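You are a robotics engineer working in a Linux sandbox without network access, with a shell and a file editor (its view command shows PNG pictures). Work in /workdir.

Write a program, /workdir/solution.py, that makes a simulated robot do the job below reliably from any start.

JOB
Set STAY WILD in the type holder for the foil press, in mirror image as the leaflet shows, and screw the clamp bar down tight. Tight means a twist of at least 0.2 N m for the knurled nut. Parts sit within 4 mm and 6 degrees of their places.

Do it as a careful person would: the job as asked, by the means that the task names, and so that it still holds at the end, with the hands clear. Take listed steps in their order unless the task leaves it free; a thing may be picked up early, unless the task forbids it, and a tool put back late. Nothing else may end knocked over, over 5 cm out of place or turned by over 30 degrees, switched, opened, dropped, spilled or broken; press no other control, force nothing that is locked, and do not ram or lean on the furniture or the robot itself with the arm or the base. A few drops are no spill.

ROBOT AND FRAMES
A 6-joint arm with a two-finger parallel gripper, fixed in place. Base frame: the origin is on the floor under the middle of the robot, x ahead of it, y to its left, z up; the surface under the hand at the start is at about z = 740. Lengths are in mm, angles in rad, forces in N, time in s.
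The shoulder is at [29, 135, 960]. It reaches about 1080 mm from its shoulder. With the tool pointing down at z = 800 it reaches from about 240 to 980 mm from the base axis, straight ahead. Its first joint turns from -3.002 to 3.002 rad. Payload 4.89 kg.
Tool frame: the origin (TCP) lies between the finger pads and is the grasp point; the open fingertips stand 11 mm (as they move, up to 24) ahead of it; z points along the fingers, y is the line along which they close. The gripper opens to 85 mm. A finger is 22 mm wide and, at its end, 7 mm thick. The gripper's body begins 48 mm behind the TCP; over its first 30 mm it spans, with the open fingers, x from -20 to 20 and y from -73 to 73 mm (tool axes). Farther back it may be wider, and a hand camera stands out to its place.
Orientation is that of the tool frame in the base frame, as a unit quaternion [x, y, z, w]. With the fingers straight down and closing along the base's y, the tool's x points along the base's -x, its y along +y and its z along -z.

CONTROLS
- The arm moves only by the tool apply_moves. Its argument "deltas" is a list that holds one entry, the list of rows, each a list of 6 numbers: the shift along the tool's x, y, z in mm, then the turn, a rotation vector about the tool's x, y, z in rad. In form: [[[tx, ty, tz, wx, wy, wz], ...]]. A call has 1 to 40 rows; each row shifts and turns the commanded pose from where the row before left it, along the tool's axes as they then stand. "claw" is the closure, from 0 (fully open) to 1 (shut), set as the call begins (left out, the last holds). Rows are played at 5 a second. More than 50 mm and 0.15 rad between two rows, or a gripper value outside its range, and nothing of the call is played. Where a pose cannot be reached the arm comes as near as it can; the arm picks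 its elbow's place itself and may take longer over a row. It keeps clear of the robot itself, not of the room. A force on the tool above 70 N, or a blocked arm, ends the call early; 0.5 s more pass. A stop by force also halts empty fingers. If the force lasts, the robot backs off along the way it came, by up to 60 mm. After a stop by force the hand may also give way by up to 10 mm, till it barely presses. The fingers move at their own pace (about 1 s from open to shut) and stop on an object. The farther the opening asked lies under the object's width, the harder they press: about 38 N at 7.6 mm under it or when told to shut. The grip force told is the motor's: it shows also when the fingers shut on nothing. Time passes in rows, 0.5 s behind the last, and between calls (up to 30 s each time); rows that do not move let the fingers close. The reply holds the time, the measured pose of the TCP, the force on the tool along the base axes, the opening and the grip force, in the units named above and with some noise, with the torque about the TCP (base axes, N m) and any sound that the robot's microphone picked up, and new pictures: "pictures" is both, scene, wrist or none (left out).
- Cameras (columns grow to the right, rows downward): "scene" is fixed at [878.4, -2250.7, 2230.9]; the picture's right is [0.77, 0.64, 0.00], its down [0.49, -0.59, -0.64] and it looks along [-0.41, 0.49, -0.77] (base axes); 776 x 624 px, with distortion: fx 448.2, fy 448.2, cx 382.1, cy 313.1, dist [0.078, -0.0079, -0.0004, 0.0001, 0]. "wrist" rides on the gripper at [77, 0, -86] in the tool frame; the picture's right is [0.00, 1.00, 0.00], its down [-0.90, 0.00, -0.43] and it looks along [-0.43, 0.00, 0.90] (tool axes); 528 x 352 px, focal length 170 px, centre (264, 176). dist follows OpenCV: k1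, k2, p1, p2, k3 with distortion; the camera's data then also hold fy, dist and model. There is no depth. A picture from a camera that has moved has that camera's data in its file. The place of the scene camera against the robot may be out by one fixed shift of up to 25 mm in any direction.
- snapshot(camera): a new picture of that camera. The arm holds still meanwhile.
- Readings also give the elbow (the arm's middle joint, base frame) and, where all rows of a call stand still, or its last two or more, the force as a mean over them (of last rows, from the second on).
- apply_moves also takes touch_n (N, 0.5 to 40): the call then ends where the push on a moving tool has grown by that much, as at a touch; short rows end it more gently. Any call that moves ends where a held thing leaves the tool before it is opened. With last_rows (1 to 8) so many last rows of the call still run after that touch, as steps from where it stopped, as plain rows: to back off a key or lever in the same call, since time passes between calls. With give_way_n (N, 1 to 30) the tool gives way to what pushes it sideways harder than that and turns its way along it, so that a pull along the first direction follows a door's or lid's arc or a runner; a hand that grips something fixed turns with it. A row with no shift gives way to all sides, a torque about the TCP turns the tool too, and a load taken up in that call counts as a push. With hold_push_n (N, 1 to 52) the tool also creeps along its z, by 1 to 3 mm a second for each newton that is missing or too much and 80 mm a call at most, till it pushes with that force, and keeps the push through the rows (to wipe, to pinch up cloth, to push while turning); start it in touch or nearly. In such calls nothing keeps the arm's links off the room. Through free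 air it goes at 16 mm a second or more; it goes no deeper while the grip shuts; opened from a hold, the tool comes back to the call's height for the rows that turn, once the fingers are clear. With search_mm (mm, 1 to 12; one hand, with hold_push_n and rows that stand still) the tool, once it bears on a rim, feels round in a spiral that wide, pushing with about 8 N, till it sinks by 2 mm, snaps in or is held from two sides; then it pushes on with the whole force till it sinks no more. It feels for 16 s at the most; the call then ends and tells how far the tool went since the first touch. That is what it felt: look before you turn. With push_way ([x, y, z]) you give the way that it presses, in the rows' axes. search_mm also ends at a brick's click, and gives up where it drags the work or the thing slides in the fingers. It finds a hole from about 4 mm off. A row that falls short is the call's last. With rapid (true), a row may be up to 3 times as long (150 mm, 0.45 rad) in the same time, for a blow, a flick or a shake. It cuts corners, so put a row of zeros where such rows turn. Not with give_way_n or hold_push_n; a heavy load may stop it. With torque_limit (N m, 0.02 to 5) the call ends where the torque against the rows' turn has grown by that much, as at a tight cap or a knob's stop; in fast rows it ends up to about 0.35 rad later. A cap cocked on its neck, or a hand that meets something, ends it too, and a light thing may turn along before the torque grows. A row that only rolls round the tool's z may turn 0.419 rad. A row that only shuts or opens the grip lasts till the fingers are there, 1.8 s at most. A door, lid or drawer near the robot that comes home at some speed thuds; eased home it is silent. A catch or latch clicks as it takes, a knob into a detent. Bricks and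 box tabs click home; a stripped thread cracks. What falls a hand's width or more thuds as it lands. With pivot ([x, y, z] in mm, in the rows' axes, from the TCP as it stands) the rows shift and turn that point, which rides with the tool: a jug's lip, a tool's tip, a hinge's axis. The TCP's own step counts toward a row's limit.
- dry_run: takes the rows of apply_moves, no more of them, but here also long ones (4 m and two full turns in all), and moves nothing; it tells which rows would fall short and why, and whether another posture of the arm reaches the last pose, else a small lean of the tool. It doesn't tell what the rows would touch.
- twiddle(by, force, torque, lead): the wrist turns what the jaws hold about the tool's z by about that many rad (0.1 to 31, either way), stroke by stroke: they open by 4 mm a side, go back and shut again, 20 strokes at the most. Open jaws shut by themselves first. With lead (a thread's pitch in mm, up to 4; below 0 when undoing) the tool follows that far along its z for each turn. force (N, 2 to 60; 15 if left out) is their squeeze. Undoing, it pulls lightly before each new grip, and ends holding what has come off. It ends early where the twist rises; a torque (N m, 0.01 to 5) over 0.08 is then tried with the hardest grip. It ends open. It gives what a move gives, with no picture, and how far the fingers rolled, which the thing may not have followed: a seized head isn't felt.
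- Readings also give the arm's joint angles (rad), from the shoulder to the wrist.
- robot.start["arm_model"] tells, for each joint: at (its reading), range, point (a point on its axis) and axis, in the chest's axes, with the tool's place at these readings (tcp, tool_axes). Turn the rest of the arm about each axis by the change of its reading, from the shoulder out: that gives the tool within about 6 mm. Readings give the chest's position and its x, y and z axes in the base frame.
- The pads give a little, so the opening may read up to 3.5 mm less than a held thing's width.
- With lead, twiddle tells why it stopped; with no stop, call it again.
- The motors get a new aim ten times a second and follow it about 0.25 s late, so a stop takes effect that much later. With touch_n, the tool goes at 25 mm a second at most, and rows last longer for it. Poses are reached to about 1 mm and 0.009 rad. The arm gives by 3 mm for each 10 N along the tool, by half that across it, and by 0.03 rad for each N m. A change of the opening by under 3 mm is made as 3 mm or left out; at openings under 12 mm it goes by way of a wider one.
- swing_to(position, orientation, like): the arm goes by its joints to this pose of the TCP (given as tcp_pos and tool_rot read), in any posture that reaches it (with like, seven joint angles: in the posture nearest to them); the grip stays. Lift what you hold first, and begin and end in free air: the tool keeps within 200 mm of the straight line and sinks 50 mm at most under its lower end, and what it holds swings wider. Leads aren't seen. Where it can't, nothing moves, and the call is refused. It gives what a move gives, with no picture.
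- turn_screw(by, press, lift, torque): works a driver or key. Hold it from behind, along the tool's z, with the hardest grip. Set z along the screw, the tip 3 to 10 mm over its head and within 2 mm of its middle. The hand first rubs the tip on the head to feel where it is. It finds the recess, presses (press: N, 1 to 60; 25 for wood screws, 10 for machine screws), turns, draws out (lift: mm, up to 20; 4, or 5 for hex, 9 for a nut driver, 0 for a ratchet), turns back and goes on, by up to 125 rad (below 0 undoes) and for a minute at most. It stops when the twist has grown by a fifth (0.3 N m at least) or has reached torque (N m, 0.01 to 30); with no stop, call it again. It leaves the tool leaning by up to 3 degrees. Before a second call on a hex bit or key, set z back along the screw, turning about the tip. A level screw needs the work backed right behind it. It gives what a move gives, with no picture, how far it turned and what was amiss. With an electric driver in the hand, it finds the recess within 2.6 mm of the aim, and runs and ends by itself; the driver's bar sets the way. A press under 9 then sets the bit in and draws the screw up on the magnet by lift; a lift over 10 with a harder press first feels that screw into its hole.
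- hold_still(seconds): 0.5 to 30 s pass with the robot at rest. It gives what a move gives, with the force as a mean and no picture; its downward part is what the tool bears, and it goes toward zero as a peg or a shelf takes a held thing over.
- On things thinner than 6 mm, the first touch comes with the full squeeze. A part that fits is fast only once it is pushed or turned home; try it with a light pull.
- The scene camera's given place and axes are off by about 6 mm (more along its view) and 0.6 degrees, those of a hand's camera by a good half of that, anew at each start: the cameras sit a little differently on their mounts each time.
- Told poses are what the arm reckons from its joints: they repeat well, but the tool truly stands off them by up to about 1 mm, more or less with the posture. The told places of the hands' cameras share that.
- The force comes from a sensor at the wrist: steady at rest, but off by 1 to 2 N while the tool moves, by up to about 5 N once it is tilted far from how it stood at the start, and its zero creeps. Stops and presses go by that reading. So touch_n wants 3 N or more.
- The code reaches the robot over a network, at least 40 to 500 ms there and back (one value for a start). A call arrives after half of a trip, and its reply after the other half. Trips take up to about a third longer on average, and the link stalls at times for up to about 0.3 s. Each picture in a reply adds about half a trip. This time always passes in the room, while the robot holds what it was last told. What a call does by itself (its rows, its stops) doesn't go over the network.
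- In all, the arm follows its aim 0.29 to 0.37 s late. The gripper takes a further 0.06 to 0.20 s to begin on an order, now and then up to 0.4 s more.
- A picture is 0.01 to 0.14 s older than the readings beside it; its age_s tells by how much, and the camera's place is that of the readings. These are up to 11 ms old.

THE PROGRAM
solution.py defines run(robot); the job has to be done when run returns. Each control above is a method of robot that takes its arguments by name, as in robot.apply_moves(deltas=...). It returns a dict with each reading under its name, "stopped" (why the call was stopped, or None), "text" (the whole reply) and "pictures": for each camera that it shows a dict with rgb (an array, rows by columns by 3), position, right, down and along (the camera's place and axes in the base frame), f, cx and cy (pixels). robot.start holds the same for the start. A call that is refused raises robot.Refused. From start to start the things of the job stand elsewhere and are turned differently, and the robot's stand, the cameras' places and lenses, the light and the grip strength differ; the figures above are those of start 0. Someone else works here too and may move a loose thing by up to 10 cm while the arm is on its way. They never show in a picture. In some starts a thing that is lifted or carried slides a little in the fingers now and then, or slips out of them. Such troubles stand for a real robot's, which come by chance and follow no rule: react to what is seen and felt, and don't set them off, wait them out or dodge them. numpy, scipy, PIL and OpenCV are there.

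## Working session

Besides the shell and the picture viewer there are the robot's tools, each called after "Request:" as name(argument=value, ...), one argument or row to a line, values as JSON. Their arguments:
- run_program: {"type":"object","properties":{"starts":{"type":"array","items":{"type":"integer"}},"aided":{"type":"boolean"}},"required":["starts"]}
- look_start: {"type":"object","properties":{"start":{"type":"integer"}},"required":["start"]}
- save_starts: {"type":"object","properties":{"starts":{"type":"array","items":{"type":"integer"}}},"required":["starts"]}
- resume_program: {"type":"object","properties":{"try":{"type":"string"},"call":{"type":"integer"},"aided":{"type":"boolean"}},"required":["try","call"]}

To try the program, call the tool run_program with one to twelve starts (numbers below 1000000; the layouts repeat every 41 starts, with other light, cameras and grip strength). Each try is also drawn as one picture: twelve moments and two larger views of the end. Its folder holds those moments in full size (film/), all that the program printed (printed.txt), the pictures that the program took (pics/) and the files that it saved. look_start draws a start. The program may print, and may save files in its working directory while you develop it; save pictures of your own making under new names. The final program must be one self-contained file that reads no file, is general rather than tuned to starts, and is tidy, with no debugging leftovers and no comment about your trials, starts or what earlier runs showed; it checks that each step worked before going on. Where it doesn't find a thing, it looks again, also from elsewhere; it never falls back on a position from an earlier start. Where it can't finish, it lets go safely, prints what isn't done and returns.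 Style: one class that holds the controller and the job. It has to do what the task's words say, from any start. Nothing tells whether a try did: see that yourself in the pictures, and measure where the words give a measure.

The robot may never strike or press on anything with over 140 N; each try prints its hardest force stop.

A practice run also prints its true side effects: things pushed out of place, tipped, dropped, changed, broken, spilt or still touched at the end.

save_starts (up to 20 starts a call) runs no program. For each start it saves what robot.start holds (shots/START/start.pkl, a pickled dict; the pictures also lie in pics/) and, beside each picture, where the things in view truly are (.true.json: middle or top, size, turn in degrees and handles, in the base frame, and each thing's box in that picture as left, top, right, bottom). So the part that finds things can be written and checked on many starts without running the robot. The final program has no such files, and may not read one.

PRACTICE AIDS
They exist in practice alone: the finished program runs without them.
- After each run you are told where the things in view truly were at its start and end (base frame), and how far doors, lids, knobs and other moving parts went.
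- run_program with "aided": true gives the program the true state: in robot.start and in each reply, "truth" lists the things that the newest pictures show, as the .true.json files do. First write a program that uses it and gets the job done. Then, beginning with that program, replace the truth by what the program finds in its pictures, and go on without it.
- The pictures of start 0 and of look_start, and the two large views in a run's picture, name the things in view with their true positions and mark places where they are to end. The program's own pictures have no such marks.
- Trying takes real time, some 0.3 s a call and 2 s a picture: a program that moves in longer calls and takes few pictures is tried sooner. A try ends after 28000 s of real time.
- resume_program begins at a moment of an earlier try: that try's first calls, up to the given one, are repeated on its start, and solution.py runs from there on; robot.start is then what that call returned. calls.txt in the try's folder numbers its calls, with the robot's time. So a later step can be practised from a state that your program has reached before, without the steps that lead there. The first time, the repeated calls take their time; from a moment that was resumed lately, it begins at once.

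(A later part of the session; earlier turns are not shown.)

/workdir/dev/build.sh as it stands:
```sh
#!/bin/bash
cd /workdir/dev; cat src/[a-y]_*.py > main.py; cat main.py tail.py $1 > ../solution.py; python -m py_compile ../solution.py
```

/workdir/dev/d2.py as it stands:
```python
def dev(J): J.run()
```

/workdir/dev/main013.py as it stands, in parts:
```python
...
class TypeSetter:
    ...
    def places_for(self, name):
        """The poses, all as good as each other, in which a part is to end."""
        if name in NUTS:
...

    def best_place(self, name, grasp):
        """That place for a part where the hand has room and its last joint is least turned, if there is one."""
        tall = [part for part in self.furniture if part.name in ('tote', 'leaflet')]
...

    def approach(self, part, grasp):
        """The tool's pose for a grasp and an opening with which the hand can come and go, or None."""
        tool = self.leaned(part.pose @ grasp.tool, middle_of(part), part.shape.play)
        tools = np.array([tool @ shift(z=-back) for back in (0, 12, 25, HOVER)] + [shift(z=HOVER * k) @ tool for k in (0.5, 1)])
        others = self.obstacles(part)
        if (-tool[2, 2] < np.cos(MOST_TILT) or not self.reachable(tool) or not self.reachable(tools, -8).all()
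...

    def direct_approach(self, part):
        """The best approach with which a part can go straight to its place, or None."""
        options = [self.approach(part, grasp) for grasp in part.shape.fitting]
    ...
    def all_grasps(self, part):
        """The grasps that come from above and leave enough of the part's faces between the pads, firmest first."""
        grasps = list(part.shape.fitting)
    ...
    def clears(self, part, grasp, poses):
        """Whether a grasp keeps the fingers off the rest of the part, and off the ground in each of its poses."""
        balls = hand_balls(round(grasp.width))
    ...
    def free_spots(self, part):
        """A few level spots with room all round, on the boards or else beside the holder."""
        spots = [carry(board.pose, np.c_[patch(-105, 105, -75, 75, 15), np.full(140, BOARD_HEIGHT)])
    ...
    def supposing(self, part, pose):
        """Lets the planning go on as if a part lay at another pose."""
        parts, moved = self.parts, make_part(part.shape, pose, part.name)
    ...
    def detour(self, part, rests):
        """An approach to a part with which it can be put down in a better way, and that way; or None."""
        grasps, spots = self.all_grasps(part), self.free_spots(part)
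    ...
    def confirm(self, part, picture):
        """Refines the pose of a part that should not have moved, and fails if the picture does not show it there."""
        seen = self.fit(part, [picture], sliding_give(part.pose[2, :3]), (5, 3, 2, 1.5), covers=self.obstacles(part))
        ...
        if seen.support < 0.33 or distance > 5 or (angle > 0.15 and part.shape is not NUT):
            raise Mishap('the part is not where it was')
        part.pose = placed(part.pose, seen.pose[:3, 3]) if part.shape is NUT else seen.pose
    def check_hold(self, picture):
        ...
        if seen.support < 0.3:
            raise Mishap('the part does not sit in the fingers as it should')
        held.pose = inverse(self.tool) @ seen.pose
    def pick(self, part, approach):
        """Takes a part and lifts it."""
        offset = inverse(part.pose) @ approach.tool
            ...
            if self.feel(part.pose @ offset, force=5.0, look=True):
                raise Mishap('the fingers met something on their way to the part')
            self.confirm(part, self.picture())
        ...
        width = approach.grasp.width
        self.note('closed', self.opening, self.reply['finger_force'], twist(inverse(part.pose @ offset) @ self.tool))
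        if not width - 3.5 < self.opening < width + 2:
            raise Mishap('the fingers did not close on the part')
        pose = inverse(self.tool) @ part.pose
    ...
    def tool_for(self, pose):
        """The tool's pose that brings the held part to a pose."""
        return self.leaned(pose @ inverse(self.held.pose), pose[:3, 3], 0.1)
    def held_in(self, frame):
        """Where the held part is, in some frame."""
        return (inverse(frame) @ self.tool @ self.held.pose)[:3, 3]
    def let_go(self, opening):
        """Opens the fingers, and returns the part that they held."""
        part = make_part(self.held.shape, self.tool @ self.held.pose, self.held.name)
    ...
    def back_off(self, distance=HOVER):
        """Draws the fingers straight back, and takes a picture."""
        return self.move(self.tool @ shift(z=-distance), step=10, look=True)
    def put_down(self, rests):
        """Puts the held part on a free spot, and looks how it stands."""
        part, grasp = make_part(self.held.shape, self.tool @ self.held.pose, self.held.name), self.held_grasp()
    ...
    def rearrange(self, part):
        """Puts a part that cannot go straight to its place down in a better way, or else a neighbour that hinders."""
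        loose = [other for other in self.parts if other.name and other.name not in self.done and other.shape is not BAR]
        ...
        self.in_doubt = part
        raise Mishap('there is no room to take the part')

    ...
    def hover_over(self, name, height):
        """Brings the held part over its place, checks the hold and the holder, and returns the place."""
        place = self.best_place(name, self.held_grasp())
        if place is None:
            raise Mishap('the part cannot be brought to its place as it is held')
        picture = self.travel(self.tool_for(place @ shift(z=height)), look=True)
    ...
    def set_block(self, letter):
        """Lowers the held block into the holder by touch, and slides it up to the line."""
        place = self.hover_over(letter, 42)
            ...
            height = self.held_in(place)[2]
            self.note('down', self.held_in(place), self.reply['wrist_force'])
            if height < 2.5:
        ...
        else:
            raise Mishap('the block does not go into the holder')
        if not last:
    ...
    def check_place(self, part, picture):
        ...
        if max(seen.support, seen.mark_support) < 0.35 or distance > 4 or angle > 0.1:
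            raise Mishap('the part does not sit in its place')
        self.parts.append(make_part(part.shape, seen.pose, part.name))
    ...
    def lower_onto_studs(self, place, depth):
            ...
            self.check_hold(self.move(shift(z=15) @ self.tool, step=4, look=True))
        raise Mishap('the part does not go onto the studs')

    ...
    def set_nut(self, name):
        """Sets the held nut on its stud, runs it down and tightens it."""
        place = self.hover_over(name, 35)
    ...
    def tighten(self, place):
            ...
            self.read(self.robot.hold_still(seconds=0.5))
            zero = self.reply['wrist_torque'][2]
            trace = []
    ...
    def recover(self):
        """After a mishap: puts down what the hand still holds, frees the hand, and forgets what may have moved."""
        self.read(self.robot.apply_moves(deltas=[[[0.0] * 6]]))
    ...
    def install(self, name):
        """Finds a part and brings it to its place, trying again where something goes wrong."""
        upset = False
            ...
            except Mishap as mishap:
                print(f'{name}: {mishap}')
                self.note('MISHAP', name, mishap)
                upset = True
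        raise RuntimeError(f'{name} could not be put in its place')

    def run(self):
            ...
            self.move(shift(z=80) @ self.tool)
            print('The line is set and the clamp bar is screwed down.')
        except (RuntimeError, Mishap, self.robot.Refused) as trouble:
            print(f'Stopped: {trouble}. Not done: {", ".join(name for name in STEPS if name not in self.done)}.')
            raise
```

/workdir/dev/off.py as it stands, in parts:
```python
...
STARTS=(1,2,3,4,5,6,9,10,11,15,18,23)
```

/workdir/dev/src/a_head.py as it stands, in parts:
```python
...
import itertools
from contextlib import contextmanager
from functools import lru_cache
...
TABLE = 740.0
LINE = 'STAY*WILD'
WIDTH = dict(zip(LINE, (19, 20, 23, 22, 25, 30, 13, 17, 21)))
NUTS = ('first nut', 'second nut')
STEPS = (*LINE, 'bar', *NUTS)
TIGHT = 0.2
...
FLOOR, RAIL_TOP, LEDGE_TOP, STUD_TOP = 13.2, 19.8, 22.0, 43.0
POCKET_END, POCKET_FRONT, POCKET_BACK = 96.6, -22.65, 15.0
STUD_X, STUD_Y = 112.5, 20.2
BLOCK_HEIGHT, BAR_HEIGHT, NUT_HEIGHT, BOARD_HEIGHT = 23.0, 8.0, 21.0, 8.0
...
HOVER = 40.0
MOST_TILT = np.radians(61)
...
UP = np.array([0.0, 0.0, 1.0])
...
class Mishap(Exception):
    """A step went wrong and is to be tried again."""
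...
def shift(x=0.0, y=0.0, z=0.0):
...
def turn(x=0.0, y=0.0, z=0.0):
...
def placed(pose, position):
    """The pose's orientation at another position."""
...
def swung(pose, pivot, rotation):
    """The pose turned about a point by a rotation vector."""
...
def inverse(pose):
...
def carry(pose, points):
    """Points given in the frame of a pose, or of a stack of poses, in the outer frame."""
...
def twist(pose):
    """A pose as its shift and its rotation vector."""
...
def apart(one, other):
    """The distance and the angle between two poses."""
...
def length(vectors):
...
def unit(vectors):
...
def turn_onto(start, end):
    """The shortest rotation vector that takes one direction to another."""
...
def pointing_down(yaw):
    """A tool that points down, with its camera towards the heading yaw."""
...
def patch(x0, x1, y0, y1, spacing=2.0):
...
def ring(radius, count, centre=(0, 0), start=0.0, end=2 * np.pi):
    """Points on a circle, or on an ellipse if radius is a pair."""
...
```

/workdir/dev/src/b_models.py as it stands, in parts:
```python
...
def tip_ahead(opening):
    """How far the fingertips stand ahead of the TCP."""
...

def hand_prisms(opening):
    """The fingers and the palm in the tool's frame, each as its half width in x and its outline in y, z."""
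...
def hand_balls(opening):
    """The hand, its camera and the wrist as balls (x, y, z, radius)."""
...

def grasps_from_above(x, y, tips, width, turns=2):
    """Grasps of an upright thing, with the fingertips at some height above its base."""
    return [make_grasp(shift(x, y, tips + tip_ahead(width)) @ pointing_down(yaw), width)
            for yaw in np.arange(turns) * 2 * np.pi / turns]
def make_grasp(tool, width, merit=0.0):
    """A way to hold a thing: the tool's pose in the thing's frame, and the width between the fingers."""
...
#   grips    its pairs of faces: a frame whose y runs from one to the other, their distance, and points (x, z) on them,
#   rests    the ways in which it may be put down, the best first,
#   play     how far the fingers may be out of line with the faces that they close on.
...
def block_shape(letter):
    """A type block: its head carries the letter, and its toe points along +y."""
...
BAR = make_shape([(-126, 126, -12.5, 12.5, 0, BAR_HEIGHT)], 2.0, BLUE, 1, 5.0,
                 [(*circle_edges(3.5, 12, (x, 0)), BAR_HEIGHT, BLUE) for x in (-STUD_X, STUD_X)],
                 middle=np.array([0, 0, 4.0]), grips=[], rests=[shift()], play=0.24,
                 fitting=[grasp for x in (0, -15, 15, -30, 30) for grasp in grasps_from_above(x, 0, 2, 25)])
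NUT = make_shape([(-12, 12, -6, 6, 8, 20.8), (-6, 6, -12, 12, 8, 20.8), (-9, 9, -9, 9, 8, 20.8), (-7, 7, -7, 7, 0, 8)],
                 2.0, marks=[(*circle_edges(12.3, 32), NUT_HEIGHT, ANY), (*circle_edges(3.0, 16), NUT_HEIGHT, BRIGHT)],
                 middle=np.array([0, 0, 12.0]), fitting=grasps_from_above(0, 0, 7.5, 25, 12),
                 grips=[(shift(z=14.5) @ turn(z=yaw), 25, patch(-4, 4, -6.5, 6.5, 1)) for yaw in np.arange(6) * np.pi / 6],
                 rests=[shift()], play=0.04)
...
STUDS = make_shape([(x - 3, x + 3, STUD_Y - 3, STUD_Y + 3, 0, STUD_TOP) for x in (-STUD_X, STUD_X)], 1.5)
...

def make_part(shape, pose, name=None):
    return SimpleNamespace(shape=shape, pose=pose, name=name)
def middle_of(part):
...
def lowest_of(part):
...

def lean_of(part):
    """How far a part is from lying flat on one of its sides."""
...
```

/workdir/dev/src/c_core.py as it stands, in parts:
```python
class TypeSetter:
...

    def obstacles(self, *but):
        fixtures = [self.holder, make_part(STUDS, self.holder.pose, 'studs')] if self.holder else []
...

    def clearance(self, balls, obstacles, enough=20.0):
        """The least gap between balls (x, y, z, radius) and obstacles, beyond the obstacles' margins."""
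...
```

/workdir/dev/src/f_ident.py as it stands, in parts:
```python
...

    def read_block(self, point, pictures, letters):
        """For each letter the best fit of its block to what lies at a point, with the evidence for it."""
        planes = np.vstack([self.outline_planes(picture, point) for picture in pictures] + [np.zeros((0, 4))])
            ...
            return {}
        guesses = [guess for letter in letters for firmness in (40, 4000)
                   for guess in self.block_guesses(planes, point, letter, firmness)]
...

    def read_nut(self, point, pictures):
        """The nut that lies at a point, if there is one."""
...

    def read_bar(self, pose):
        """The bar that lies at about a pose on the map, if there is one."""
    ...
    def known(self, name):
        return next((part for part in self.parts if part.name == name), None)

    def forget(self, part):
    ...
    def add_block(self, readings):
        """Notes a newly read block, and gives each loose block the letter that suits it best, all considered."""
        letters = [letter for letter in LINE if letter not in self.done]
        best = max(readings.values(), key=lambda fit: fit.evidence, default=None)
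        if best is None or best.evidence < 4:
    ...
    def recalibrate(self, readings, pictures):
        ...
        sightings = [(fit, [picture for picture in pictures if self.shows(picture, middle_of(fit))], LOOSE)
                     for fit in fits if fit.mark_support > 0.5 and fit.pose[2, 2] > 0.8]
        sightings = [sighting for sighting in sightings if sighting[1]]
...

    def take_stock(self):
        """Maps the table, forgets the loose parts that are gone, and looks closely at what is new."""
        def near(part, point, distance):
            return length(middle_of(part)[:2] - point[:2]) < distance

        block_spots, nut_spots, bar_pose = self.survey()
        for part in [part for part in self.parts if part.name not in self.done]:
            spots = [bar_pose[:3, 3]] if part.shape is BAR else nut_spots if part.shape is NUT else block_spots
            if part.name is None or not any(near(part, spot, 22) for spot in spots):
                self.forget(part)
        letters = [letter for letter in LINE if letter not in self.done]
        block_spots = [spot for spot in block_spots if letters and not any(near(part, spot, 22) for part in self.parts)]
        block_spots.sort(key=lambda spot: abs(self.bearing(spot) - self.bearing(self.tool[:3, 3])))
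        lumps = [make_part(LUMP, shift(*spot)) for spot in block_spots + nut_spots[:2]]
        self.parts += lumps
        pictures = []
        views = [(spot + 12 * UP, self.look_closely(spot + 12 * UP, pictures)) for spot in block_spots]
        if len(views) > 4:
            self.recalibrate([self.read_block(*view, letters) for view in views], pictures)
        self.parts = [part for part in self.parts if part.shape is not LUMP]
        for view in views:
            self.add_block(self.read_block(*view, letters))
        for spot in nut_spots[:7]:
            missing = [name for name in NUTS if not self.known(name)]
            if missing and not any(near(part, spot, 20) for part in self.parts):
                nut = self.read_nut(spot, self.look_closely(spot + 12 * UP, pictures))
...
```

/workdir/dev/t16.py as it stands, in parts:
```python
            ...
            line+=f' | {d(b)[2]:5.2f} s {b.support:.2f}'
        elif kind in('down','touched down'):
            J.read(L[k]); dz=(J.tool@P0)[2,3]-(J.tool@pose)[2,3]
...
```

View /workdir/dev/m.png

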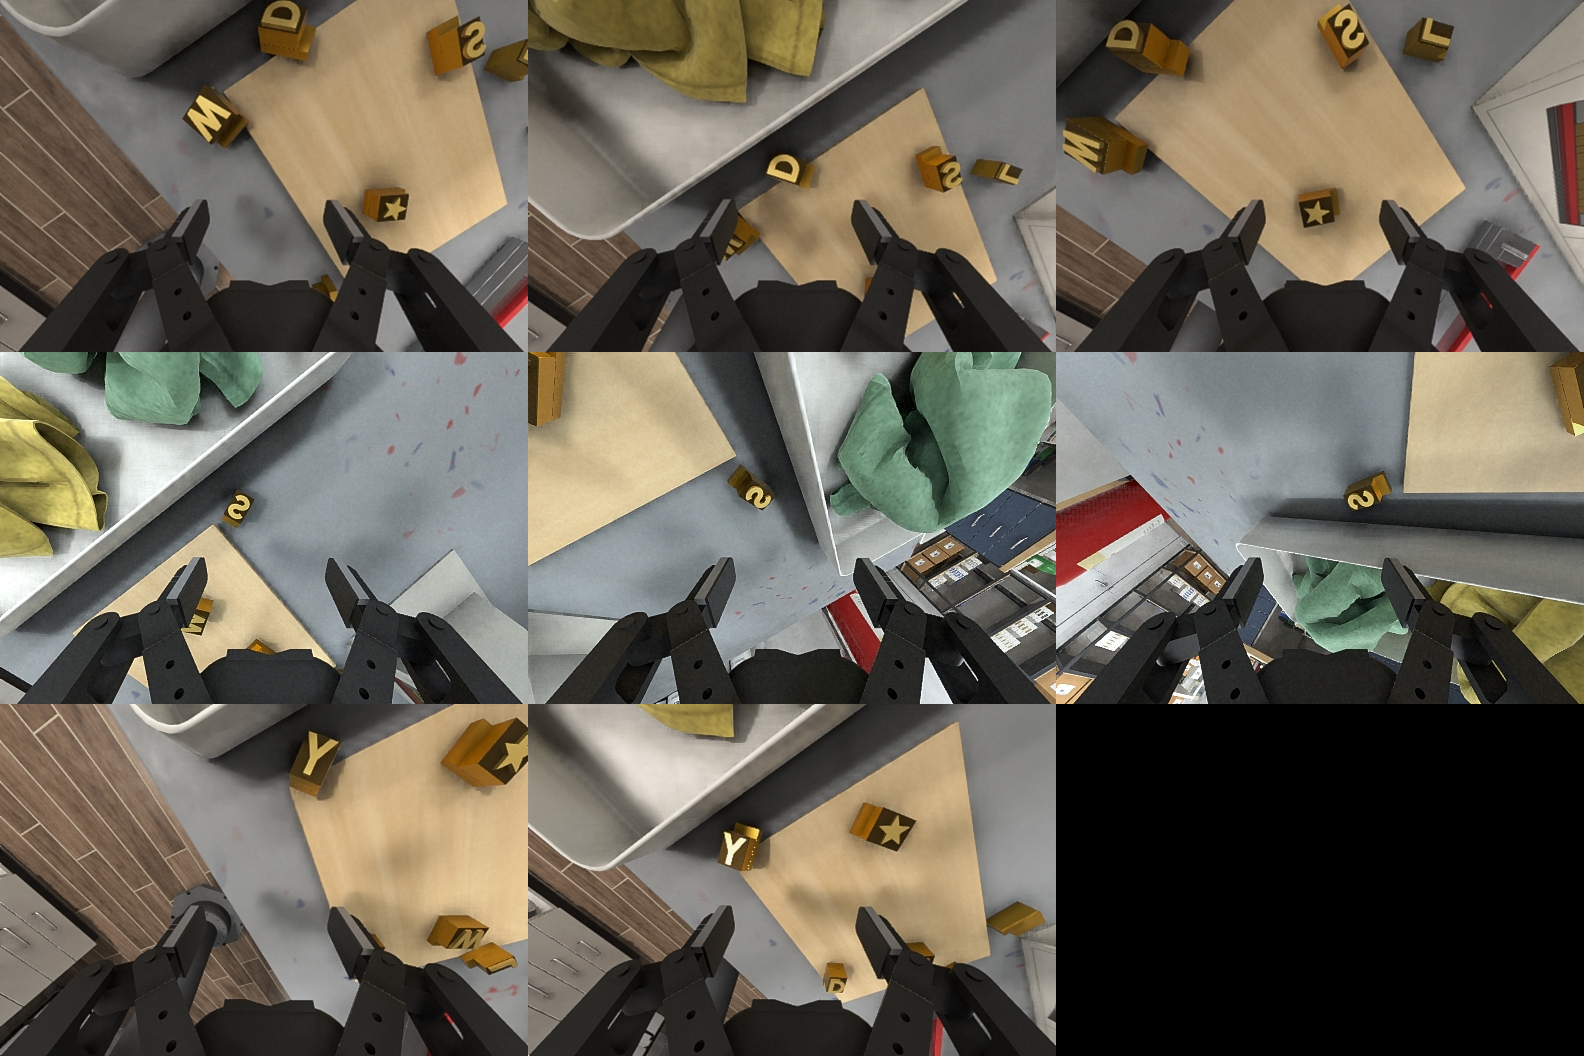

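```bash
cd /workdir/dev; cat > src/g_plan.py <<'EOF'
    # ------------------------------------------------------------ planning grasps

    def places_for(self, name):
        """The poses, all as good as each other, in which a part is to end."""
        if name in NUTS:
            seat = shift((STUD_X, -STUD_X)[NUTS.index(name)], STUD_Y, LEDGE_TOP + BAR_HEIGHT)
            return [self.holder.pose @ seat @ turn(z=yaw) for yaw in np.arange(12) * np.pi / 6]
        if name == 'bar':
            return [self.holder.pose @ shift(0, STUD_Y, LEDGE_TOP) @ turn(z=yaw) for yaw in (0, np.pi)]
        x = POCKET_END - sum(WIDTH[letter] for letter in LINE[:LINE.index(name)]) - WIDTH[name] / 2
        return [self.holder.pose @ shift(x, (POCKET_FRONT + POCKET_BACK) / 2, FLOOR)]

    def best_place(self, name, grasp):
        """That place for a part where the hand has room and its last joint is least turned, if there is one."""
        tall = [part for part in self.furniture if part.name in ('tote', 'leaflet')]
        options = []
        for place in self.places_for(name):
            tool = self.leaned(place @ grasp.tool, place[:3, 3], 0.1)
            gap = self.clearance(self.swept([tool, shift(z=HOVER) @ tool], grasp.width + 14), tall, 30)
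            if gap > 0 and self.reachable(tool):
                options.append((abs(self.posture(tool)[2] + 0.3) - gap / 20, place))
        return min(options, key=lambda option: option[0])[1] if options else None

    def approach(self, part, grasp, skew=(0, 0, 0)):
        """The tool's pose for a grasp and an opening with which the hand can come and go, or None.

        skew turns the fingers out of line with the part, which then has to yield as they close.
        """
        tool = part.pose @ grasp.tool @ swung(np.eye(4), pads_at(grasp.width), skew)
        if self.posture(tool)[1] < -250 * part.shape.play:
            return None
        tool = self.leaned(tool, middle_of(part), part.shape.play)
        tools = np.array([tool @ shift(z=-HOVER * share) for share in (0, 0.3, 0.6, 1)]
                         + [shift(z=HOVER * share) @ tool for share in (0.5, 1)])
        others = self.obstacles(part)
        if (-tool[2, 2] < np.cos(MOST_TILT) or not self.reachable(tool) or not self.reachable(tools, -8).all()
                or self.clearance(self.swept([tool], grasp.width), others, 1) < 0):
            return None
        for opening in grasp.width + np.array([20, 14, 9]):
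            if any(skew) and self.clearance(self.swept(tools[:4], opening), [part]) < 0:
                break
            gap = self.clearance(self.swept(tools, opening), others, 4)
            if gap >= 0:
                merit = grasp.merit + gap / 4 + (opening - grasp.width) / 10 - abs(self.posture(tool)[2]) / 10
                return SimpleNamespace(grasp=grasp, tool=tool, opening=opening, merit=merit)
        return None

    def direct_approach(self, part):
        """The best approach with which a part can go straight to its place, or None."""
        options = [self.approach(part, grasp) for grasp in part.shape.fitting]
        options = [option for option in options if option and self.best_place(part.name, option.grasp) is not None]
        return max(options, default=None, key=lambda option: option.merit)

    def all_grasps(self, part):
        """The grasps that come from above and leave enough of the part's faces between the pads, firmest first."""
        grasps = list(part.shape.fitting)
        for (frame, width, face), angle in itertools.product(part.shape.grips, np.radians(np.arange(0, 360, 7.5))):
            axes = frame @ turn(y=angle)
            tilt = np.arccos(np.clip(-(part.pose @ axes)[2, 2], -1, 1))
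            if tilt > MOST_TILT:
                continue
            points = carry(inverse(axes) @ frame, np.insert(face, 1, 0, axis=1))
            middle = carry(inverse(axes), part.shape.middle[None])[0]
            for side, depth in itertools.product(np.arange(-14, 14.1, 1.75), np.arange(-10, 12.1, 1.5)):
                pressed = points[(np.abs(points[:, 0] - side) < 11) & (points[:, 2] < depth)]
                if len(pressed) > 20:
                    merit = (2 * np.log(min(len(pressed), 250) / 250) - length((pressed.mean(0) - middle)[::2]) / 10
                             - abs(side - pressed[:, 0].mean()) / 10 - tilt)
                    grasps.append(make_grasp(axes @ shift(side, 0, depth - tip_ahead(width)), width, merit))
        return sorted(grasps, key=lambda grasp: -grasp.merit)

    def clears(self, part, grasp, poses):
        """Whether a grasp keeps the fingers off the rest of the part, and off the ground in each of its poses."""
        balls = hand_balls(round(grasp.width))
        for pose in poses:
            tool = pose @ grasp.tool
            floor = lowest_of(make_part(part.shape, pose))
            if -tool[2, 2] < np.cos(MOST_TILT) or (carry(tool, balls[:, :3])[:, 2] - balls[:, 3]).min() < floor + 1.7:
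                return False
        balls = hand_balls(round(grasp.width + 6))
        balls = np.c_[carry(grasp.tool, balls[:, :3]), balls[:, 3]]
        return self.clearance(balls, [make_part(part.shape, shift())]) >= 0

    def free_spots(self, part):
        """A few level spots with room all round, on the boards or else beside the holder."""
        on_board = np.insert(patch(-105, 105, -75, 75, 15), 2, BOARD_HEIGHT, axis=1)
        beside = np.array([(x, y, 0) for x in (-60, 0, 60) for y in (-85, 85)])
        spots = [carry(board.pose, on_board) for board in self.furniture if board.shape is BOARD]
        spots = np.vstack(spots or [carry(self.holder.pose, beside)])
        others = [other for other in self.obstacles(part) if other.name not in ('board', 'table')]
        room = np.array([self.clearance(np.array([[*spot + 10 * UP, 0]]), others, 70) for spot in spots])
        merits = (room - np.maximum(length((spots - self.shoulder)[:, :2]) - 700, 0) / 5
                  - length(spots - middle_of(part)) / 30)
        chosen = []
        for spot in spots[np.argsort(-merits)]:
            if len(chosen) < 3 and all(length(spot - other) > 50 for other in chosen):
                chosen.append(spot)
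        return chosen

    def stand_for(self, part, grasp, rest, spots):
        """A pose on a free spot in which a part can be put down, and from where it can go on; or None."""
        start = part.pose @ grasp.tool
        for spot in spots:
            poses = [shift(*spot) @ turn(z=yaw) @ rest for yaw in np.arange(18) * np.pi / 9]
            for pose in sorted(poses, key=lambda pose: apart(start, pose @ grasp.tool)[1]):
                with self.supposing(part, pose) as moved:
                    option = self.approach(moved, grasp)
                    if option and self.reachable(option.tool, 20) and option.opening > grasp.width + 10:
                        if self.direct_approach(moved) if upright(moved) else self.detour(moved, part.shape.rests[:1]):
                            return pose
        return None

    @contextmanager
    def supposing(self, part, pose):
        """Lets the planning go on as if a part lay at another pose."""
        parts, moved = self.parts, make_part(part.shape, pose, part.name)
        self.parts = [other for other in parts if other is not part] + [moved]
        try:
            yield moved
        finally:
            self.parts = parts

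    def detour(self, part, rests, skew=0.0):
        """An approach to a part with which it can be put down in a better way, and that way; or None."""
        grasps, spots = self.all_grasps(part)[::5 if skew else 1], self.free_spots(part)
        skews = np.insert(ring(skew, 8 if skew else 1), 1, 0, axis=1)
        for rest in rests:
            usable = (make_grasp(grasp.tool @ turn(z=flip), grasp.width, grasp.merit) for grasp in grasps
                      if self.clears(part, grasp, [rest, part.pose]) for flip in (0, np.pi))
            options = filter(None, (self.approach(part, grasp, skew) for grasp in usable for skew in skews))
            for option in sorted(itertools.islice(options, 24), key=lambda option: -option.merit)[:6]:
                if self.stand_for(part, option.grasp, rest, spots) is not None:
                    return option, rest
        return None

EOF
cat > src/h_job.py <<'EOF'
    # ------------------------------------------------------------ handling parts

    def confirm(self, part, picture):
        """Refines the pose of a part that should not have moved, and fails if the picture does not show it there."""
        seen = self.fit(part, [picture], sliding_give(part.pose[2, :3]), (5, 3, 2, 1.5), covers=self.obstacles(part))
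        distance, angle = apart(part.pose, seen.pose)
        self.note('confirm', part.name, seen.support, seen.mark_support, seen.count, twist(inverse(part.pose) @ seen.pose))
        if seen.support < 0.33 or distance > 5 or (angle > 0.15 and part.shape is not NUT):
            raise Mishap('the part is not where it was')
        part.pose = placed(part.pose, seen.pose[:3, 3]) if part.shape is NUT else seen.pose

    def check_hold(self, picture):
        """Measures how far the held part has slid down between the pads, and tells whether it is seen there."""
        held = self.held
        across, up = held.pose[1, :3], self.carried().pose[2, :3]
        down = unit(across * (across @ up) - up)
        give = block_diag(0.3 * np.eye(3) + 5 * np.outer(down, down),
                          0.005 * np.eye(3) + 0.3 * np.outer(across, across) * (held.shape is BAR))
        guesses = [make_part(held.shape, self.carried().pose @ shift(*slide * down)) for slide in (0, 3.5, 7)]
        fits = [self.fit(guess, [picture], give, (4, 2.5, 1.5)) for guess in guesses]
        seen = fits[np.argmax([fit.support - 0.03 * k for k, fit in enumerate(fits)])]
        self.note('hold', held.name, np.array([f.support for f in fits]), seen.count, 'slid', twist(inverse(self.carried().pose) @ seen.pose))
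        if seen.support > 0.3 and apart(self.carried().pose, seen.pose)[0] > 1.0:
            held.pose = inverse(self.tool) @ seen.pose
        return seen.support > 0.3

    def pick(self, part, approach):
        """Takes a part and lifts it."""
        offset = inverse(part.pose) @ approach.tool
        self.in_doubt = part
        self.confirm(part, self.travel(approach.tool @ shift(z=-HOVER), approach.opening, look=True))
        for _ in range(3):
            if self.feel(part.pose @ offset, force=5.0, look=True):
                raise Mishap('the fingers met something on their way to the part')
            self.confirm(part, self.picture())
            if apart(self.tool, part.pose @ offset)[0] < 1.2:
                break
        self.move(opening=0)
        width = approach.grasp.width
        self.note('closed', self.opening, self.reply['finger_force'], twist(inverse(part.pose @ offset) @ self.tool))
        if not width - 3.5 < self.opening < width + 2:
            raise Mishap('the fingers did not close on the part')
        pose = inverse(self.tool) @ part.pose
        closing = pose @ approach.grasp.tool
        pads = carry(closing, pads_at(width)[None])[0]
        pose = shift(y=-pads[1]) @ swung(pose, pads, turn_onto(closing[:3, 1], np.array([0, 1, 0])))
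        self.forget(part)
        self.held = make_part(part.shape, pose, part.name)
        self.held.width = width
        self.move(shift(z=HOVER) @ self.tool, step=12)

    def carried(self):
        """The held part in the base frame."""
        return make_part(self.held.shape, self.tool @ self.held.pose, self.held.name)

    def held_grasp(self):
        return make_grasp(inverse(self.held.pose), self.held.width)

    def tool_for(self, pose):
        """The tool's pose that brings the held part to a pose."""
        return self.leaned(pose @ inverse(self.held.pose), pose[:3, 3], 0.1)

    def held_in(self, frame):
        """Where the held part is, in some frame."""
        return (inverse(frame) @ self.carried().pose)[:3, 3]

    def let_go(self, opening):
        """Opens the fingers, and returns the part that they held."""
        part, self.held = self.carried(), None
        self.move(opening=opening)
        return part

    def back_off(self, distance=HOVER):
        """Draws the fingers straight back, and takes a picture."""
        return self.move(self.tool @ shift(z=-distance), step=10, look=True)

    def put_down(self, rests):
        """Puts the held part on a free spot, and looks how it stands."""
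        part, grasp = self.carried(), self.held_grasp()
        spots = self.free_spots(part)
        stands = (self.stand_for(part, grasp, rest, spots) for rest in rests)
        as_held = shift(*spots[0] - (*middle_of(part)[:2], lowest_of(part))) @ part.pose
        pose = next((stand for stand in stands if stand is not None), as_held)
        self.note('put down', pose is not as_held, pose[:3, 3], np.degrees(np.arccos(-self.tool_for(pose)[2, 2])))
        self.check_hold(self.travel(self.tool_for(shift(z=HOVER) @ pose), look=True))
        if not self.feel(self.tool_for(shift(z=6) @ pose)):
            self.feel(self.tool_for(shift(z=-5) @ pose), step=1.5)
        self.note('touched down', self.carried().pose[:3, 3] - pose[:3, 3])
        self.in_doubt = part = self.let_go(grasp.width + 12)
        self.parts.append(part)
        self.back_off()
        if part.shape is BAR:
            self.forget(part)
            return
        pictures = self.look_closely(middle_of(part), [])
        self.forget(part)
        if part.shape is NUT:
            self.add_nut(middle_of(part), pictures)
        else:
            self.add_block(self.read_block(middle_of(part), pictures))

    def rearrange(self, part):
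        """Puts a part that cannot go straight to its place down in a better way, or else a neighbour that hinders."""
        def distance(other):
            return length(middle_of(other) - middle_of(part))

        near = [other for other in self.parts if other.name and other.shape is not BAR and distance(other) < 65]
        for skew, other in itertools.product((0, 0.2, 0.35), sorted(near, key=distance)):
            plan = self.detour(other, other.shape.rests[:1] if upright(other) else other.shape.rests, skew)
            if plan:
                approach, rest = plan
                self.note('detour', other.name, 'skew', skew, approach.merit, approach.opening, approach.grasp.width, np.degrees(np.arccos(-approach.tool[2, 2])), rest[2, 2])
                self.pick(other, approach)
                self.put_down([rest, *other.shape.rests])
                return
        self.in_doubt = part
        raise Mishap('there is no room to take the part')

    # ------------------------------------------------------------ the steps of the job

    def hover_over(self, name, height):
        """Brings the held part over its place, checks the hold and the holder, and returns the place."""
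        place = self.best_place(name, self.held_grasp())
        if place is None:
            raise Mishap('the part cannot be brought to its place as it is held')
        picture = self.travel(self.tool_for(place @ shift(z=height)), look=True)
        if not self.check_hold(picture):
            raise Mishap('the part does not sit in the fingers as it should')
        covers = [self.carried(), *self.set_parts()]
        seen = self.fit(self.holder, [picture], sliding_give(UP), (5, 3, 2, 1.5), covers=covers)
        self.note('holder', seen.support, seen.count, twist(inverse(self.holder.pose) @ seen.pose))
        if seen.count > 15 and (seen.support < 0.4 or apart(self.holder.pose, seen.pose)[0] > 2.5):
            self.in_doubt = self.holder
            raise Mishap('the holder is not where it was')
        return place

    def set_block(self, letter):
        """Lowers the held block into the holder by touch, and slides it up to the line."""
        place = self.hover_over(letter, 42)
        last = letter == LINE[-1]
        aim = np.array([-1.8 if last else -3.0, -0.5])
        self.move(self.tool_for(place @ shift(*aim, 28)), step=6)
        for _ in range(7):
            self.feel(self.tool_for(place @ shift(*aim, -3)), step=2.0)
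            height = self.held_in(place)[2]
            self.note('down', self.held_in(place), self.reply['wrist_force'])
            if height < 3:
                break
            self.check_hold(self.move(shift(z=3) @ self.tool, step=3, look=True))
            if height > 13:
                aim += (-1.0, 0)
            elif height > LEDGE_TOP - FLOOR - 0.7:
                aim += (0.5 if last else -0.4, -0.8)
            else:
                aim += (0, 0.9)
            self.move(self.tool_for(place @ shift(*aim, height + 3)), step=1.5)
        else:
            raise Mishap('the block does not go into the holder')
        if not last:
            self.feel(shift(*place[:3, 0] * (1.5 - self.held_in(place)[0]) + 0.3 * UP) @ self.tool, step=1.0)
            self.note('packed', self.held_in(place), self.reply['stopped'] is not None)
        self.check_place(self.let_go(34), self.back_off())

    def check_place(self, part, picture):
        """Fails unless the picture shows a part in its place."""
        seen = self.fit(part, [picture], sliding_give(UP, 0.5), (5, 3, 2, 1.5), covers=self.obstacles())
        place = min(self.places_for(part.name), key=lambda place: apart(place, seen.pose)[1])
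        distance, angle = apart(place, seen.pose)
        self.note('placed', part.name, seen.support, seen.mark_support, seen.count, twist(inverse(place) @ seen.pose))
        if max(seen.support, seen.mark_support) < 0.35 or distance > 4 or angle > 0.1:
            raise Mishap('the part does not sit in its place')

    def lower_onto_studs(self, place, depth):
        """Lowers the held part until the studs are about so deep in its holes, feeling for them if need be."""
        top = STUD_TOP + TABLE - place[2, 3]
        for offset in ((0, 0), (0, 1.5), (0, -1.5), (1.5, 0), (-1.5, 0)):
            self.move(self.tool_for(place @ shift(*offset, top + 4)), step=6)
            self.feel(self.tool_for(place @ shift(*offset, top - depth - 1)), step=1.0, force=5.0)
            self.note('stud', self.held_in(place) - top * UP, self.reply['stopped'] is not None)
            if self.held_in(place)[2] > top - 4:
                self.read(self.robot.apply_moves(deltas=[[[0.0] * 6] * 5], hold_push_n=8, search_mm=3))
                self.note('search', self.held_in(place) - top * UP, self.reply['stopped'])
            if self.held_in(place)[2] <= top - 4:
                return
            self.check_hold(self.move(shift(z=15) @ self.tool, step=4, look=True))
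        raise Mishap('the part does not go onto the studs')

    def set_bar(self):
        place = self.hover_over('bar', 45)
        self.lower_onto_studs(place, 6.5)
        self.let_go(34)
        self.check_place(make_part(BAR, place, 'bar'), self.back_off(60))

    def set_nut(self, name):
        """Sets the held nut on its stud, runs it down and tightens it."""
        place = self.hover_over(name, 35)
        self.lower_onto_studs(place, 7.0)
        grip_height = self.held_grasp().tool[2, 3]
        self.held = None
        for _ in range(8):
            left = self.tool[2, 3] - grip_height - place[2, 3]
            self.read(self.robot.twiddle(by=float(np.clip(2 * np.pi * (left + 1), 6, 31)), force=15, torque=0.08, lead=1))
            self.note('twiddle', left, self.opening, self.reply['stopped'], self.reply['text'].split('\n')[-3:-1])
            if self.opening < 20:
                raise Mishap('the nut came off the stud')
            if (self.reply['stopped'] or left < 0.5) and self.tighten(place):
                self.back_off(50)
                return
        raise RuntimeError(f'the {name} does not get tight')

    def tighten(self, place):
        """Turns a nut on with the hardest grip, and tells whether it bore well over the twist asked for."""
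        most = 0.0
        for _ in range(3):
            tool = self.leaned(place @ NUT.fitting[0].tool, place[:3, 3], 0.1)
            tool = tool @ turn(z=-0.6 - self.posture(tool)[2])
            self.move(placed(tool, np.r_[self.tool[:2, 3], tool[2, 3]]), step=4, opening=36)
            zero = np.mean([self.robot.hold_still(seconds=0.5)['wrist_torque'][2] for _ in range(3)])
            self.move(opening=0)
            twists = [0.0]
            while len(twists) < 30 and most < 1.45 * TIGHT:
                self.read(self.robot.apply_moves(deltas=[[[0, 0, 0, 0, 0, 0.03]]]))
                twists.append(self.reply['wrist_torque'][2] - zero)
                most = max(most, np.mean(twists[-2:]))
            self.note('tighten', self.opening, zero, most, np.array(twists))
            self.move(opening=36)
            if not 0.5 * TIGHT < most < 1.35 * TIGHT:
                break
        return most > 1.2 * TIGHT

    # ------------------------------------------------------------ the job

    def recover(self):
        """After a mishap: puts down what the hand still holds, frees the hand, and forgets what may have moved."""
        doubted = self.in_doubt
        self.read(self.robot.apply_moves(deltas=[[[0.0] * 6]]))
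        if self.held and self.opening > self.held.width - 4:
            self.move(shift(z=HOVER) @ self.tool, step=10)
            self.put_down(self.held.shape.rests)
        else:
            self.held = None
            if self.reply['finger_force'] > 5:
                self.move(opening=self.opening + 8)
            with suppress(Mishap):
                self.back_off()
        self.forget(doubted)
        if doubted is self.holder:
            self.find_holder()

    def install(self, name):
        """Finds a part and brings it to its place, trying again where something goes wrong."""
        upset = False
        for _ in range(20):
            try:
                if upset:
                    self.recover()
                    upset = False
                part = self.known(name)
                approach = part and self.direct_approach(part)
                if part is None:
                    self.take_stock()
                elif approach is None:
                    self.rearrange(part)
                else:
                    self.pick(part, approach)
                    if name in NUTS:
                        self.set_nut(name)
                    elif name == 'bar':
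                        self.set_bar()
                    else:
                        self.set_block(name)
                    self.done.append(name)
                    return
            except Mishap as mishap:
                print(f'{name}: {mishap}')
                self.note('MISHAP', name, mishap, self.tool[:3, 3])
                upset = True
        raise RuntimeError(f'{name} could not be put in its place')

    def run(self):
        try:
            self.find_holder()
            for name in STEPS:
                self.install(name)
            self.move(shift(z=80) @ self.tool)
            print('The line is set and the clamp bar is screwed down.')
        except (RuntimeError, Mishap, self.robot.Refused) as trouble:
            print(f'Stopped: {trouble}. Not done: {", ".join(name for name in STEPS if name not in self.done)}.')
            self.in_doubt = None
            with suppress(RuntimeError, Mishap, self.robot.Refused):
                self.recover()
EOF
cat > ed.py <<'EOF'
def sub(f,a,b):
    s=open('/workdir/dev/src/'+f).read(); assert s.count(a)==1,(f,a,s.count(a))
    open('/workdir/dev/src/'+f,'w').write(s.replace(a,b))
def between(f,a,b,new):
    s=open('/workdir/dev/src/'+f).read(); assert s.count(a)==1,(f,a,s.count(a)); i=s.index(a); j=s.index(b,i) if b else len(s)
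    open('/workdir/dev/src/'+f,'w').write(s[:i]+new+s[j:])
EOF
python - <<'EOF'
from ed import *
sub('a_head.py','import contextmanager','import contextmanager, suppress')
sub('b_models.py','''def hand_prisms(''','''def pads_at(opening):
    """The point in the tool's frame about which the pads press a thing."""
    return (tip_ahead(opening) - 5) * UP


def hand_prisms(''')
sub('b_models.py','''def grasps_from_above(x, y, tips, width, turns=2):''','''def grasps_from_above(x, y, tips, width, turns=2, merit=0.0):''')
sub('b_models.py','''@ pointing_down(yaw), width)''','''@ pointing_down(yaw), width, merit)''')
sub('b_models.py','''fitting=[grasp for x in (0, -15, 15, -30, 30) for grasp in grasps_from_above(x, 0, 2, 25)])''','''fitting=[grasp for x in (0, -15, 15, -30, 30) for tips in (1.5, 3, 4)
                          for grasp in grasps_from_above(x, 0, tips, 25, merit=-abs(x) / 15 - tips)])''')
sub('b_models.py','''def make_part(''','''def shape_of(name):
    return NUT if name in NUTS else BAR if name == 'bar' else block_shape(name)


def make_part(''')
sub('b_models.py','''def lean_of(part):''','''def upright(part):
    return part.pose[2, 2] > 0.8


def lean_of(part):''')
between('c_core.py','    def obstacles','    def clearance','''    def set_parts(self):
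        """The parts that are in their places."""
        return [make_part(shape_of(name), self.places_for(name)[0], name) for name in self.done]

    def obstacles(self, but=None):
        fixtures = [self.holder, make_part(STUDS, self.holder.pose, 'studs')] if self.holder else []
        return self.furniture + fixtures + self.set_parts() + [part for part in self.parts if part is not but]

''')
sub('f_ident.py','''    def read_block(self, point, pictures, letters):
        """For each letter the best fit of its block to what lies at a point, with the evidence for it."""''','''    def letters_left(self):
        return [letter for letter in LINE if letter not in self.done]

    def read_block(self, point, pictures):
        """For each letter that is left the best fit of its block to what lies at a point, with the evidence for it."""''')
sub('f_ident.py','guess for letter in letters for firmness','guess for letter in self.letters_left() for firmness')
between('f_ident.py','    def read_nut','    def read_bar','''    def add_nut(self, point, pictures):
        """Notes the nut that lies at a point, if there is one."""
        if not pictures:
            return
        guesses = [make_part(NUT, shift(*point[:2] + offset, self.ground(point))) for offset in [(0, 0), *ring(6, 5)]]
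        nut = max((self.fit_resting(guess, pictures, (6, 4, 2.5, 1.5)) for guess in guesses), key=lambda fit: fit.support)
        self.note('nut', point, nut.pose[:3, 3], nut.support, lean_of(nut))
        if nut.support > 0.37 and not self.occupied(middle_of(nut), 18):
            self.parts.append(make_part(NUT, nut.pose))

''')
sub('f_ident.py','''        return next((part for part in self.parts if part.name == name), None)
''','''        """The loose part that is to be used for a step, if one is known."""
        if name in NUTS:
            for nut in [part for part in self.parts if part.shape is NUT]:
                nut.name = name
        return next((part for part in self.parts if part.name == name), None)

    def occupied(self, point, distance):
        """Whether a known part lies within a distance of a point, seen from above."""
        return any(length((middle_of(part) - point)[:2]) < distance for part in self.parts + self.set_parts())
''')
sub('f_ident.py','''        letters = [letter for letter in LINE if letter not in self.done]
        best = max''','''        letters = self.letters_left()
        best = max''')
sub('f_ident.py','fit.pose[2, 2] > 0.8]','upright(fit)]')
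between('f_ident.py','    def take_stock',None,'''    def take_stock(self):
        """Maps the table, forgets the loose parts that are gone, and looks closely at what is new."""
        block_spots, nut_spots, bar_pose = self.survey()
        for part in self.parts:
            spots = [bar_pose[:3, 3]] if part.shape is BAR else nut_spots if part.shape is NUT else block_spots
            if part.name is None or not any(length((middle_of(part) - spot)[:2]) < 22 for spot in spots):
                self.forget(part)
        block_spots = [spot for spot in block_spots if self.letters_left() and not self.occupied(spot, 22)]
        block_spots.sort(key=lambda spot: abs(self.bearing(spot) - self.bearing(self.tool[:3, 3])))
        self.parts += [make_part(LUMP, shift(*spot)) for spot in block_spots + nut_spots[:2]]
        pictures = []
        views = [(spot + 12 * UP, self.look_closely(spot + 12 * UP, pictures)) for spot in block_spots]
        self.parts = [part for part in self.parts if part.shape is not LUMP]
        if len(views) > 4:
            self.recalibrate([self.read_block(*view) for view in views], pictures)
        for view in views:
            self.add_block(self.read_block(*view))
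        for spot in nut_spots[:7]:
            if sum(part.shape is NUT for part in self.parts + self.set_parts()) < 2 and not self.occupied(spot, 20):
                self.add_nut(spot, self.look_closely(spot + 12 * UP, pictures))
        if 'bar' not in self.done and not self.known('bar'):
            self.parts += [bar for bar in [self.read_bar(bar_pose)] if bar]
        self.note('stock', *[f'{p.name}{middle_of(p).round().astype(int)}/{np.degrees(np.arccos(min(1, p.pose[2, 2]))):.0f}' for p in self.parts])

''')
sub('f_ident.py','self.parts.append(make_part(NUT, nut.pose))','self.parts.append(make_part(NUT, nut.pose, NUTS[0]))')
EOF
cat > t13.py <<'EOF'
from t14 import *
for s in [int(a) for a in sys.argv[1:]] or STARTS:
    J,p=load(s,'S'); out=[]
    for n in STEPS:
        p=J.known(n); t0=time.time()
        a=J.direct_approach(p)
        if a: out.append(f'{n}{a.opening-a.grasp.width:.0f}')
        else:
            for skew in (0,0.2,0.35):
                r=J.detour(p,p.shape.rests[:1] if upright(p) else p.shape.rests,skew)
                if r: break
            out.append(f'[{n} tilt {np.degrees(np.arccos(p.pose[2,2])):.0f} r {length(p.pose[:2,3]-J.shoulder[:2]):.0f} '+('NONE' if not r else f'sk {skew} m {r[0].grasp.merit:.1f} w{r[0].grasp.width:.0f}+{r[0].opening-r[0].grasp.width:.0f} tool {np.degrees(np.arccos(-r[0].tool[2,2])):.0f} rest {r[1][2,2]:.0f}')+f' {time.time()-t0:.0f}s]')
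        J.forget(p); J.done.append(n)
    print(s,' '.join(out),flush=True)
EOF
python t13.py 1 2 3 4 5 6 > o1.txt & python t13.py 9 10 11 15 18 23; wait; cat o1.txt
```

```text
9 S20 T20 A20 [Y tilt 90 r 805 sk 0 m -4.0 w28+20 tool 52 rest 1 1s] *20 W20 I20 [L tilt 90 r 884 sk 0 m -1.6 w23+20 tool 0 rest 0 3s] D20 bar20 first nut20 second nut20
10 S20 T20 A20 Y20 [* tilt 90 r 686 sk 0 m -4.4 w28+20 tool 45 rest 1 1s] W20 I20 L20 D20 bar20 first nut20 second nut20
11 [S tilt 20 r 833 sk 0 m -0.8 w19+20 tool 15 rest 1 1s] T20 A20 Y20 [* tilt 0 r 820 sk 0 m -0.2 w25+20 tool 0 rest 1 1s] W20 I20 [L tilt 0 r 928 sk 0 m -0.3 w17+20 tool 2 rest 1 0s] D20 bar20 first nut20 second nut20
15 S20 T20 A20 Y20 *20 [W tilt 16 r 946 sk 0 m -3.8 w28+20 tool 30 rest 1 3s] [I tilt 0 r 779 sk 0 m 0.0 w28+20 tool 0 rest 1 0s] [L tilt 13 r 933 sk 0 m -0.6 w17+20 tool 3 rest 1 1s] D20 bar20 first nut20 second nut20
18 [S tilt 90 r 923 sk 0 m -0.7 w23+9 tool 7 rest 0 4s] T20 A20 Y20 [* tilt 90 r 695 sk 0 m -4.4 w28+20 tool 45 rest 1 1s] W20 I20 [L tilt 0 r 1026 sk 0 m -3.3 w28+20 tool 30 rest 1 1s] D20 bar20 first nut20 second nut20
23 [S tilt 0 r 987 sk 0 m -2.4 w19+9 tool 37 rest 1 4s] T20 A20 [Y tilt 90 r 693 sk 0 m -3.4 w28+20 tool 60 rest 1 1s] [* tilt 18 r 763 sk 0 m -0.4 w25+20 tool 4 rest 1 1s] W20 I20 L20 D20 bar20 first nut20 second nut20
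1 [S tilt 0 r 942 sk 0 m -1.5 w28+20 tool 8 rest 1 1s] T20 A20 Y20 *20 W20 I20 L20 D20 bar20 first nut20 second nut20
2 S20 [T tilt 0 r 847 sk 0 m -0.3 w20+20 tool 0 rest 1 1s] A20 Y20 *20 W20 I20 [L tilt 18 r 925 sk 0 m -0.8 w17+20 tool 16 rest 1 0s] D20 bar20 first nut20 second nut20
3 [S tilt 90 r 944 sk 0 m -2.3 w23+20 tool 15 rest 0 7s] T20 A20 Y20 *20 W20 I20 [L tilt 0 r 998 sk 0 m -1.4 w17+20 tool 38 rest 1 1s] D20 bar20 first nut20 second nut20
4 [S tilt 90 r 871 sk 0 m -0.4 w23+20 tool 7 rest 0 2s] T20 [A tilt 0 r 667 sk 0 m -0.3 w23+20 tool 0 rest 1 1s] [Y tilt 19 r 805 sk 0 m -5.9 w28+20 tool 41 rest 1 8s] *20 W20 I20 L20 D20 bar20 first nut20 second nut20
5 [S tilt 0 r 980 sk 0 m -2.1 w28+20 tool 15 rest 1 1s] T20 A20 [Y tilt 23 r 864 sk 0 m -1.3 w22+20 tool 37 rest 1 2s] *20 W20 I20 L20 D20 bar20 first nut20 second nut20
6 [S tilt 0 r 955 sk 0 m -0.7 w19+20 tool 15 rest 1 1s] T20 A20 [Y tilt 90 r 712 sk 0 m -4.3 w28+20 tool 30 rest 1 1s] *20 [W tilt 14 r 816 sk 0 m -0.6 w30+20 tool 14 rest 1 1s] I20 [L tilt 0 r 992 sk 0 m -1.9 w28+20 tool 17 rest 1 1s] [D tilt 22 r 889 sk 0.2 m -1.1 w21+20 tool 27 rest 1 4s] bar20 first nut20 second nut20
```

```bash
cd /workdir/dev; python - <<'EOF'
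from ed import *
sub('g_plan.py','''                    if option and self.reachable(option.tool, 20) and option.opening > grasp.width + 10:
                        if self''','''                    body = np.insert(carry(shift(z=4) @ pose, part.shape.points), 3, 0, axis=1)
                    if (option and self.reachable(option.tool, 20) and option.opening > grasp.width + 10
                            and self.clearance(body, self.obstacles(moved)) > 0):
                        if self''')
EOF
./build.sh d2.py; cp main.py main014.py; df -h /workdir | tail -1; du -sh ../runs
```

```text
/dev/vda        252G  3.0G   79G   4% /
1.4G	../runs
```

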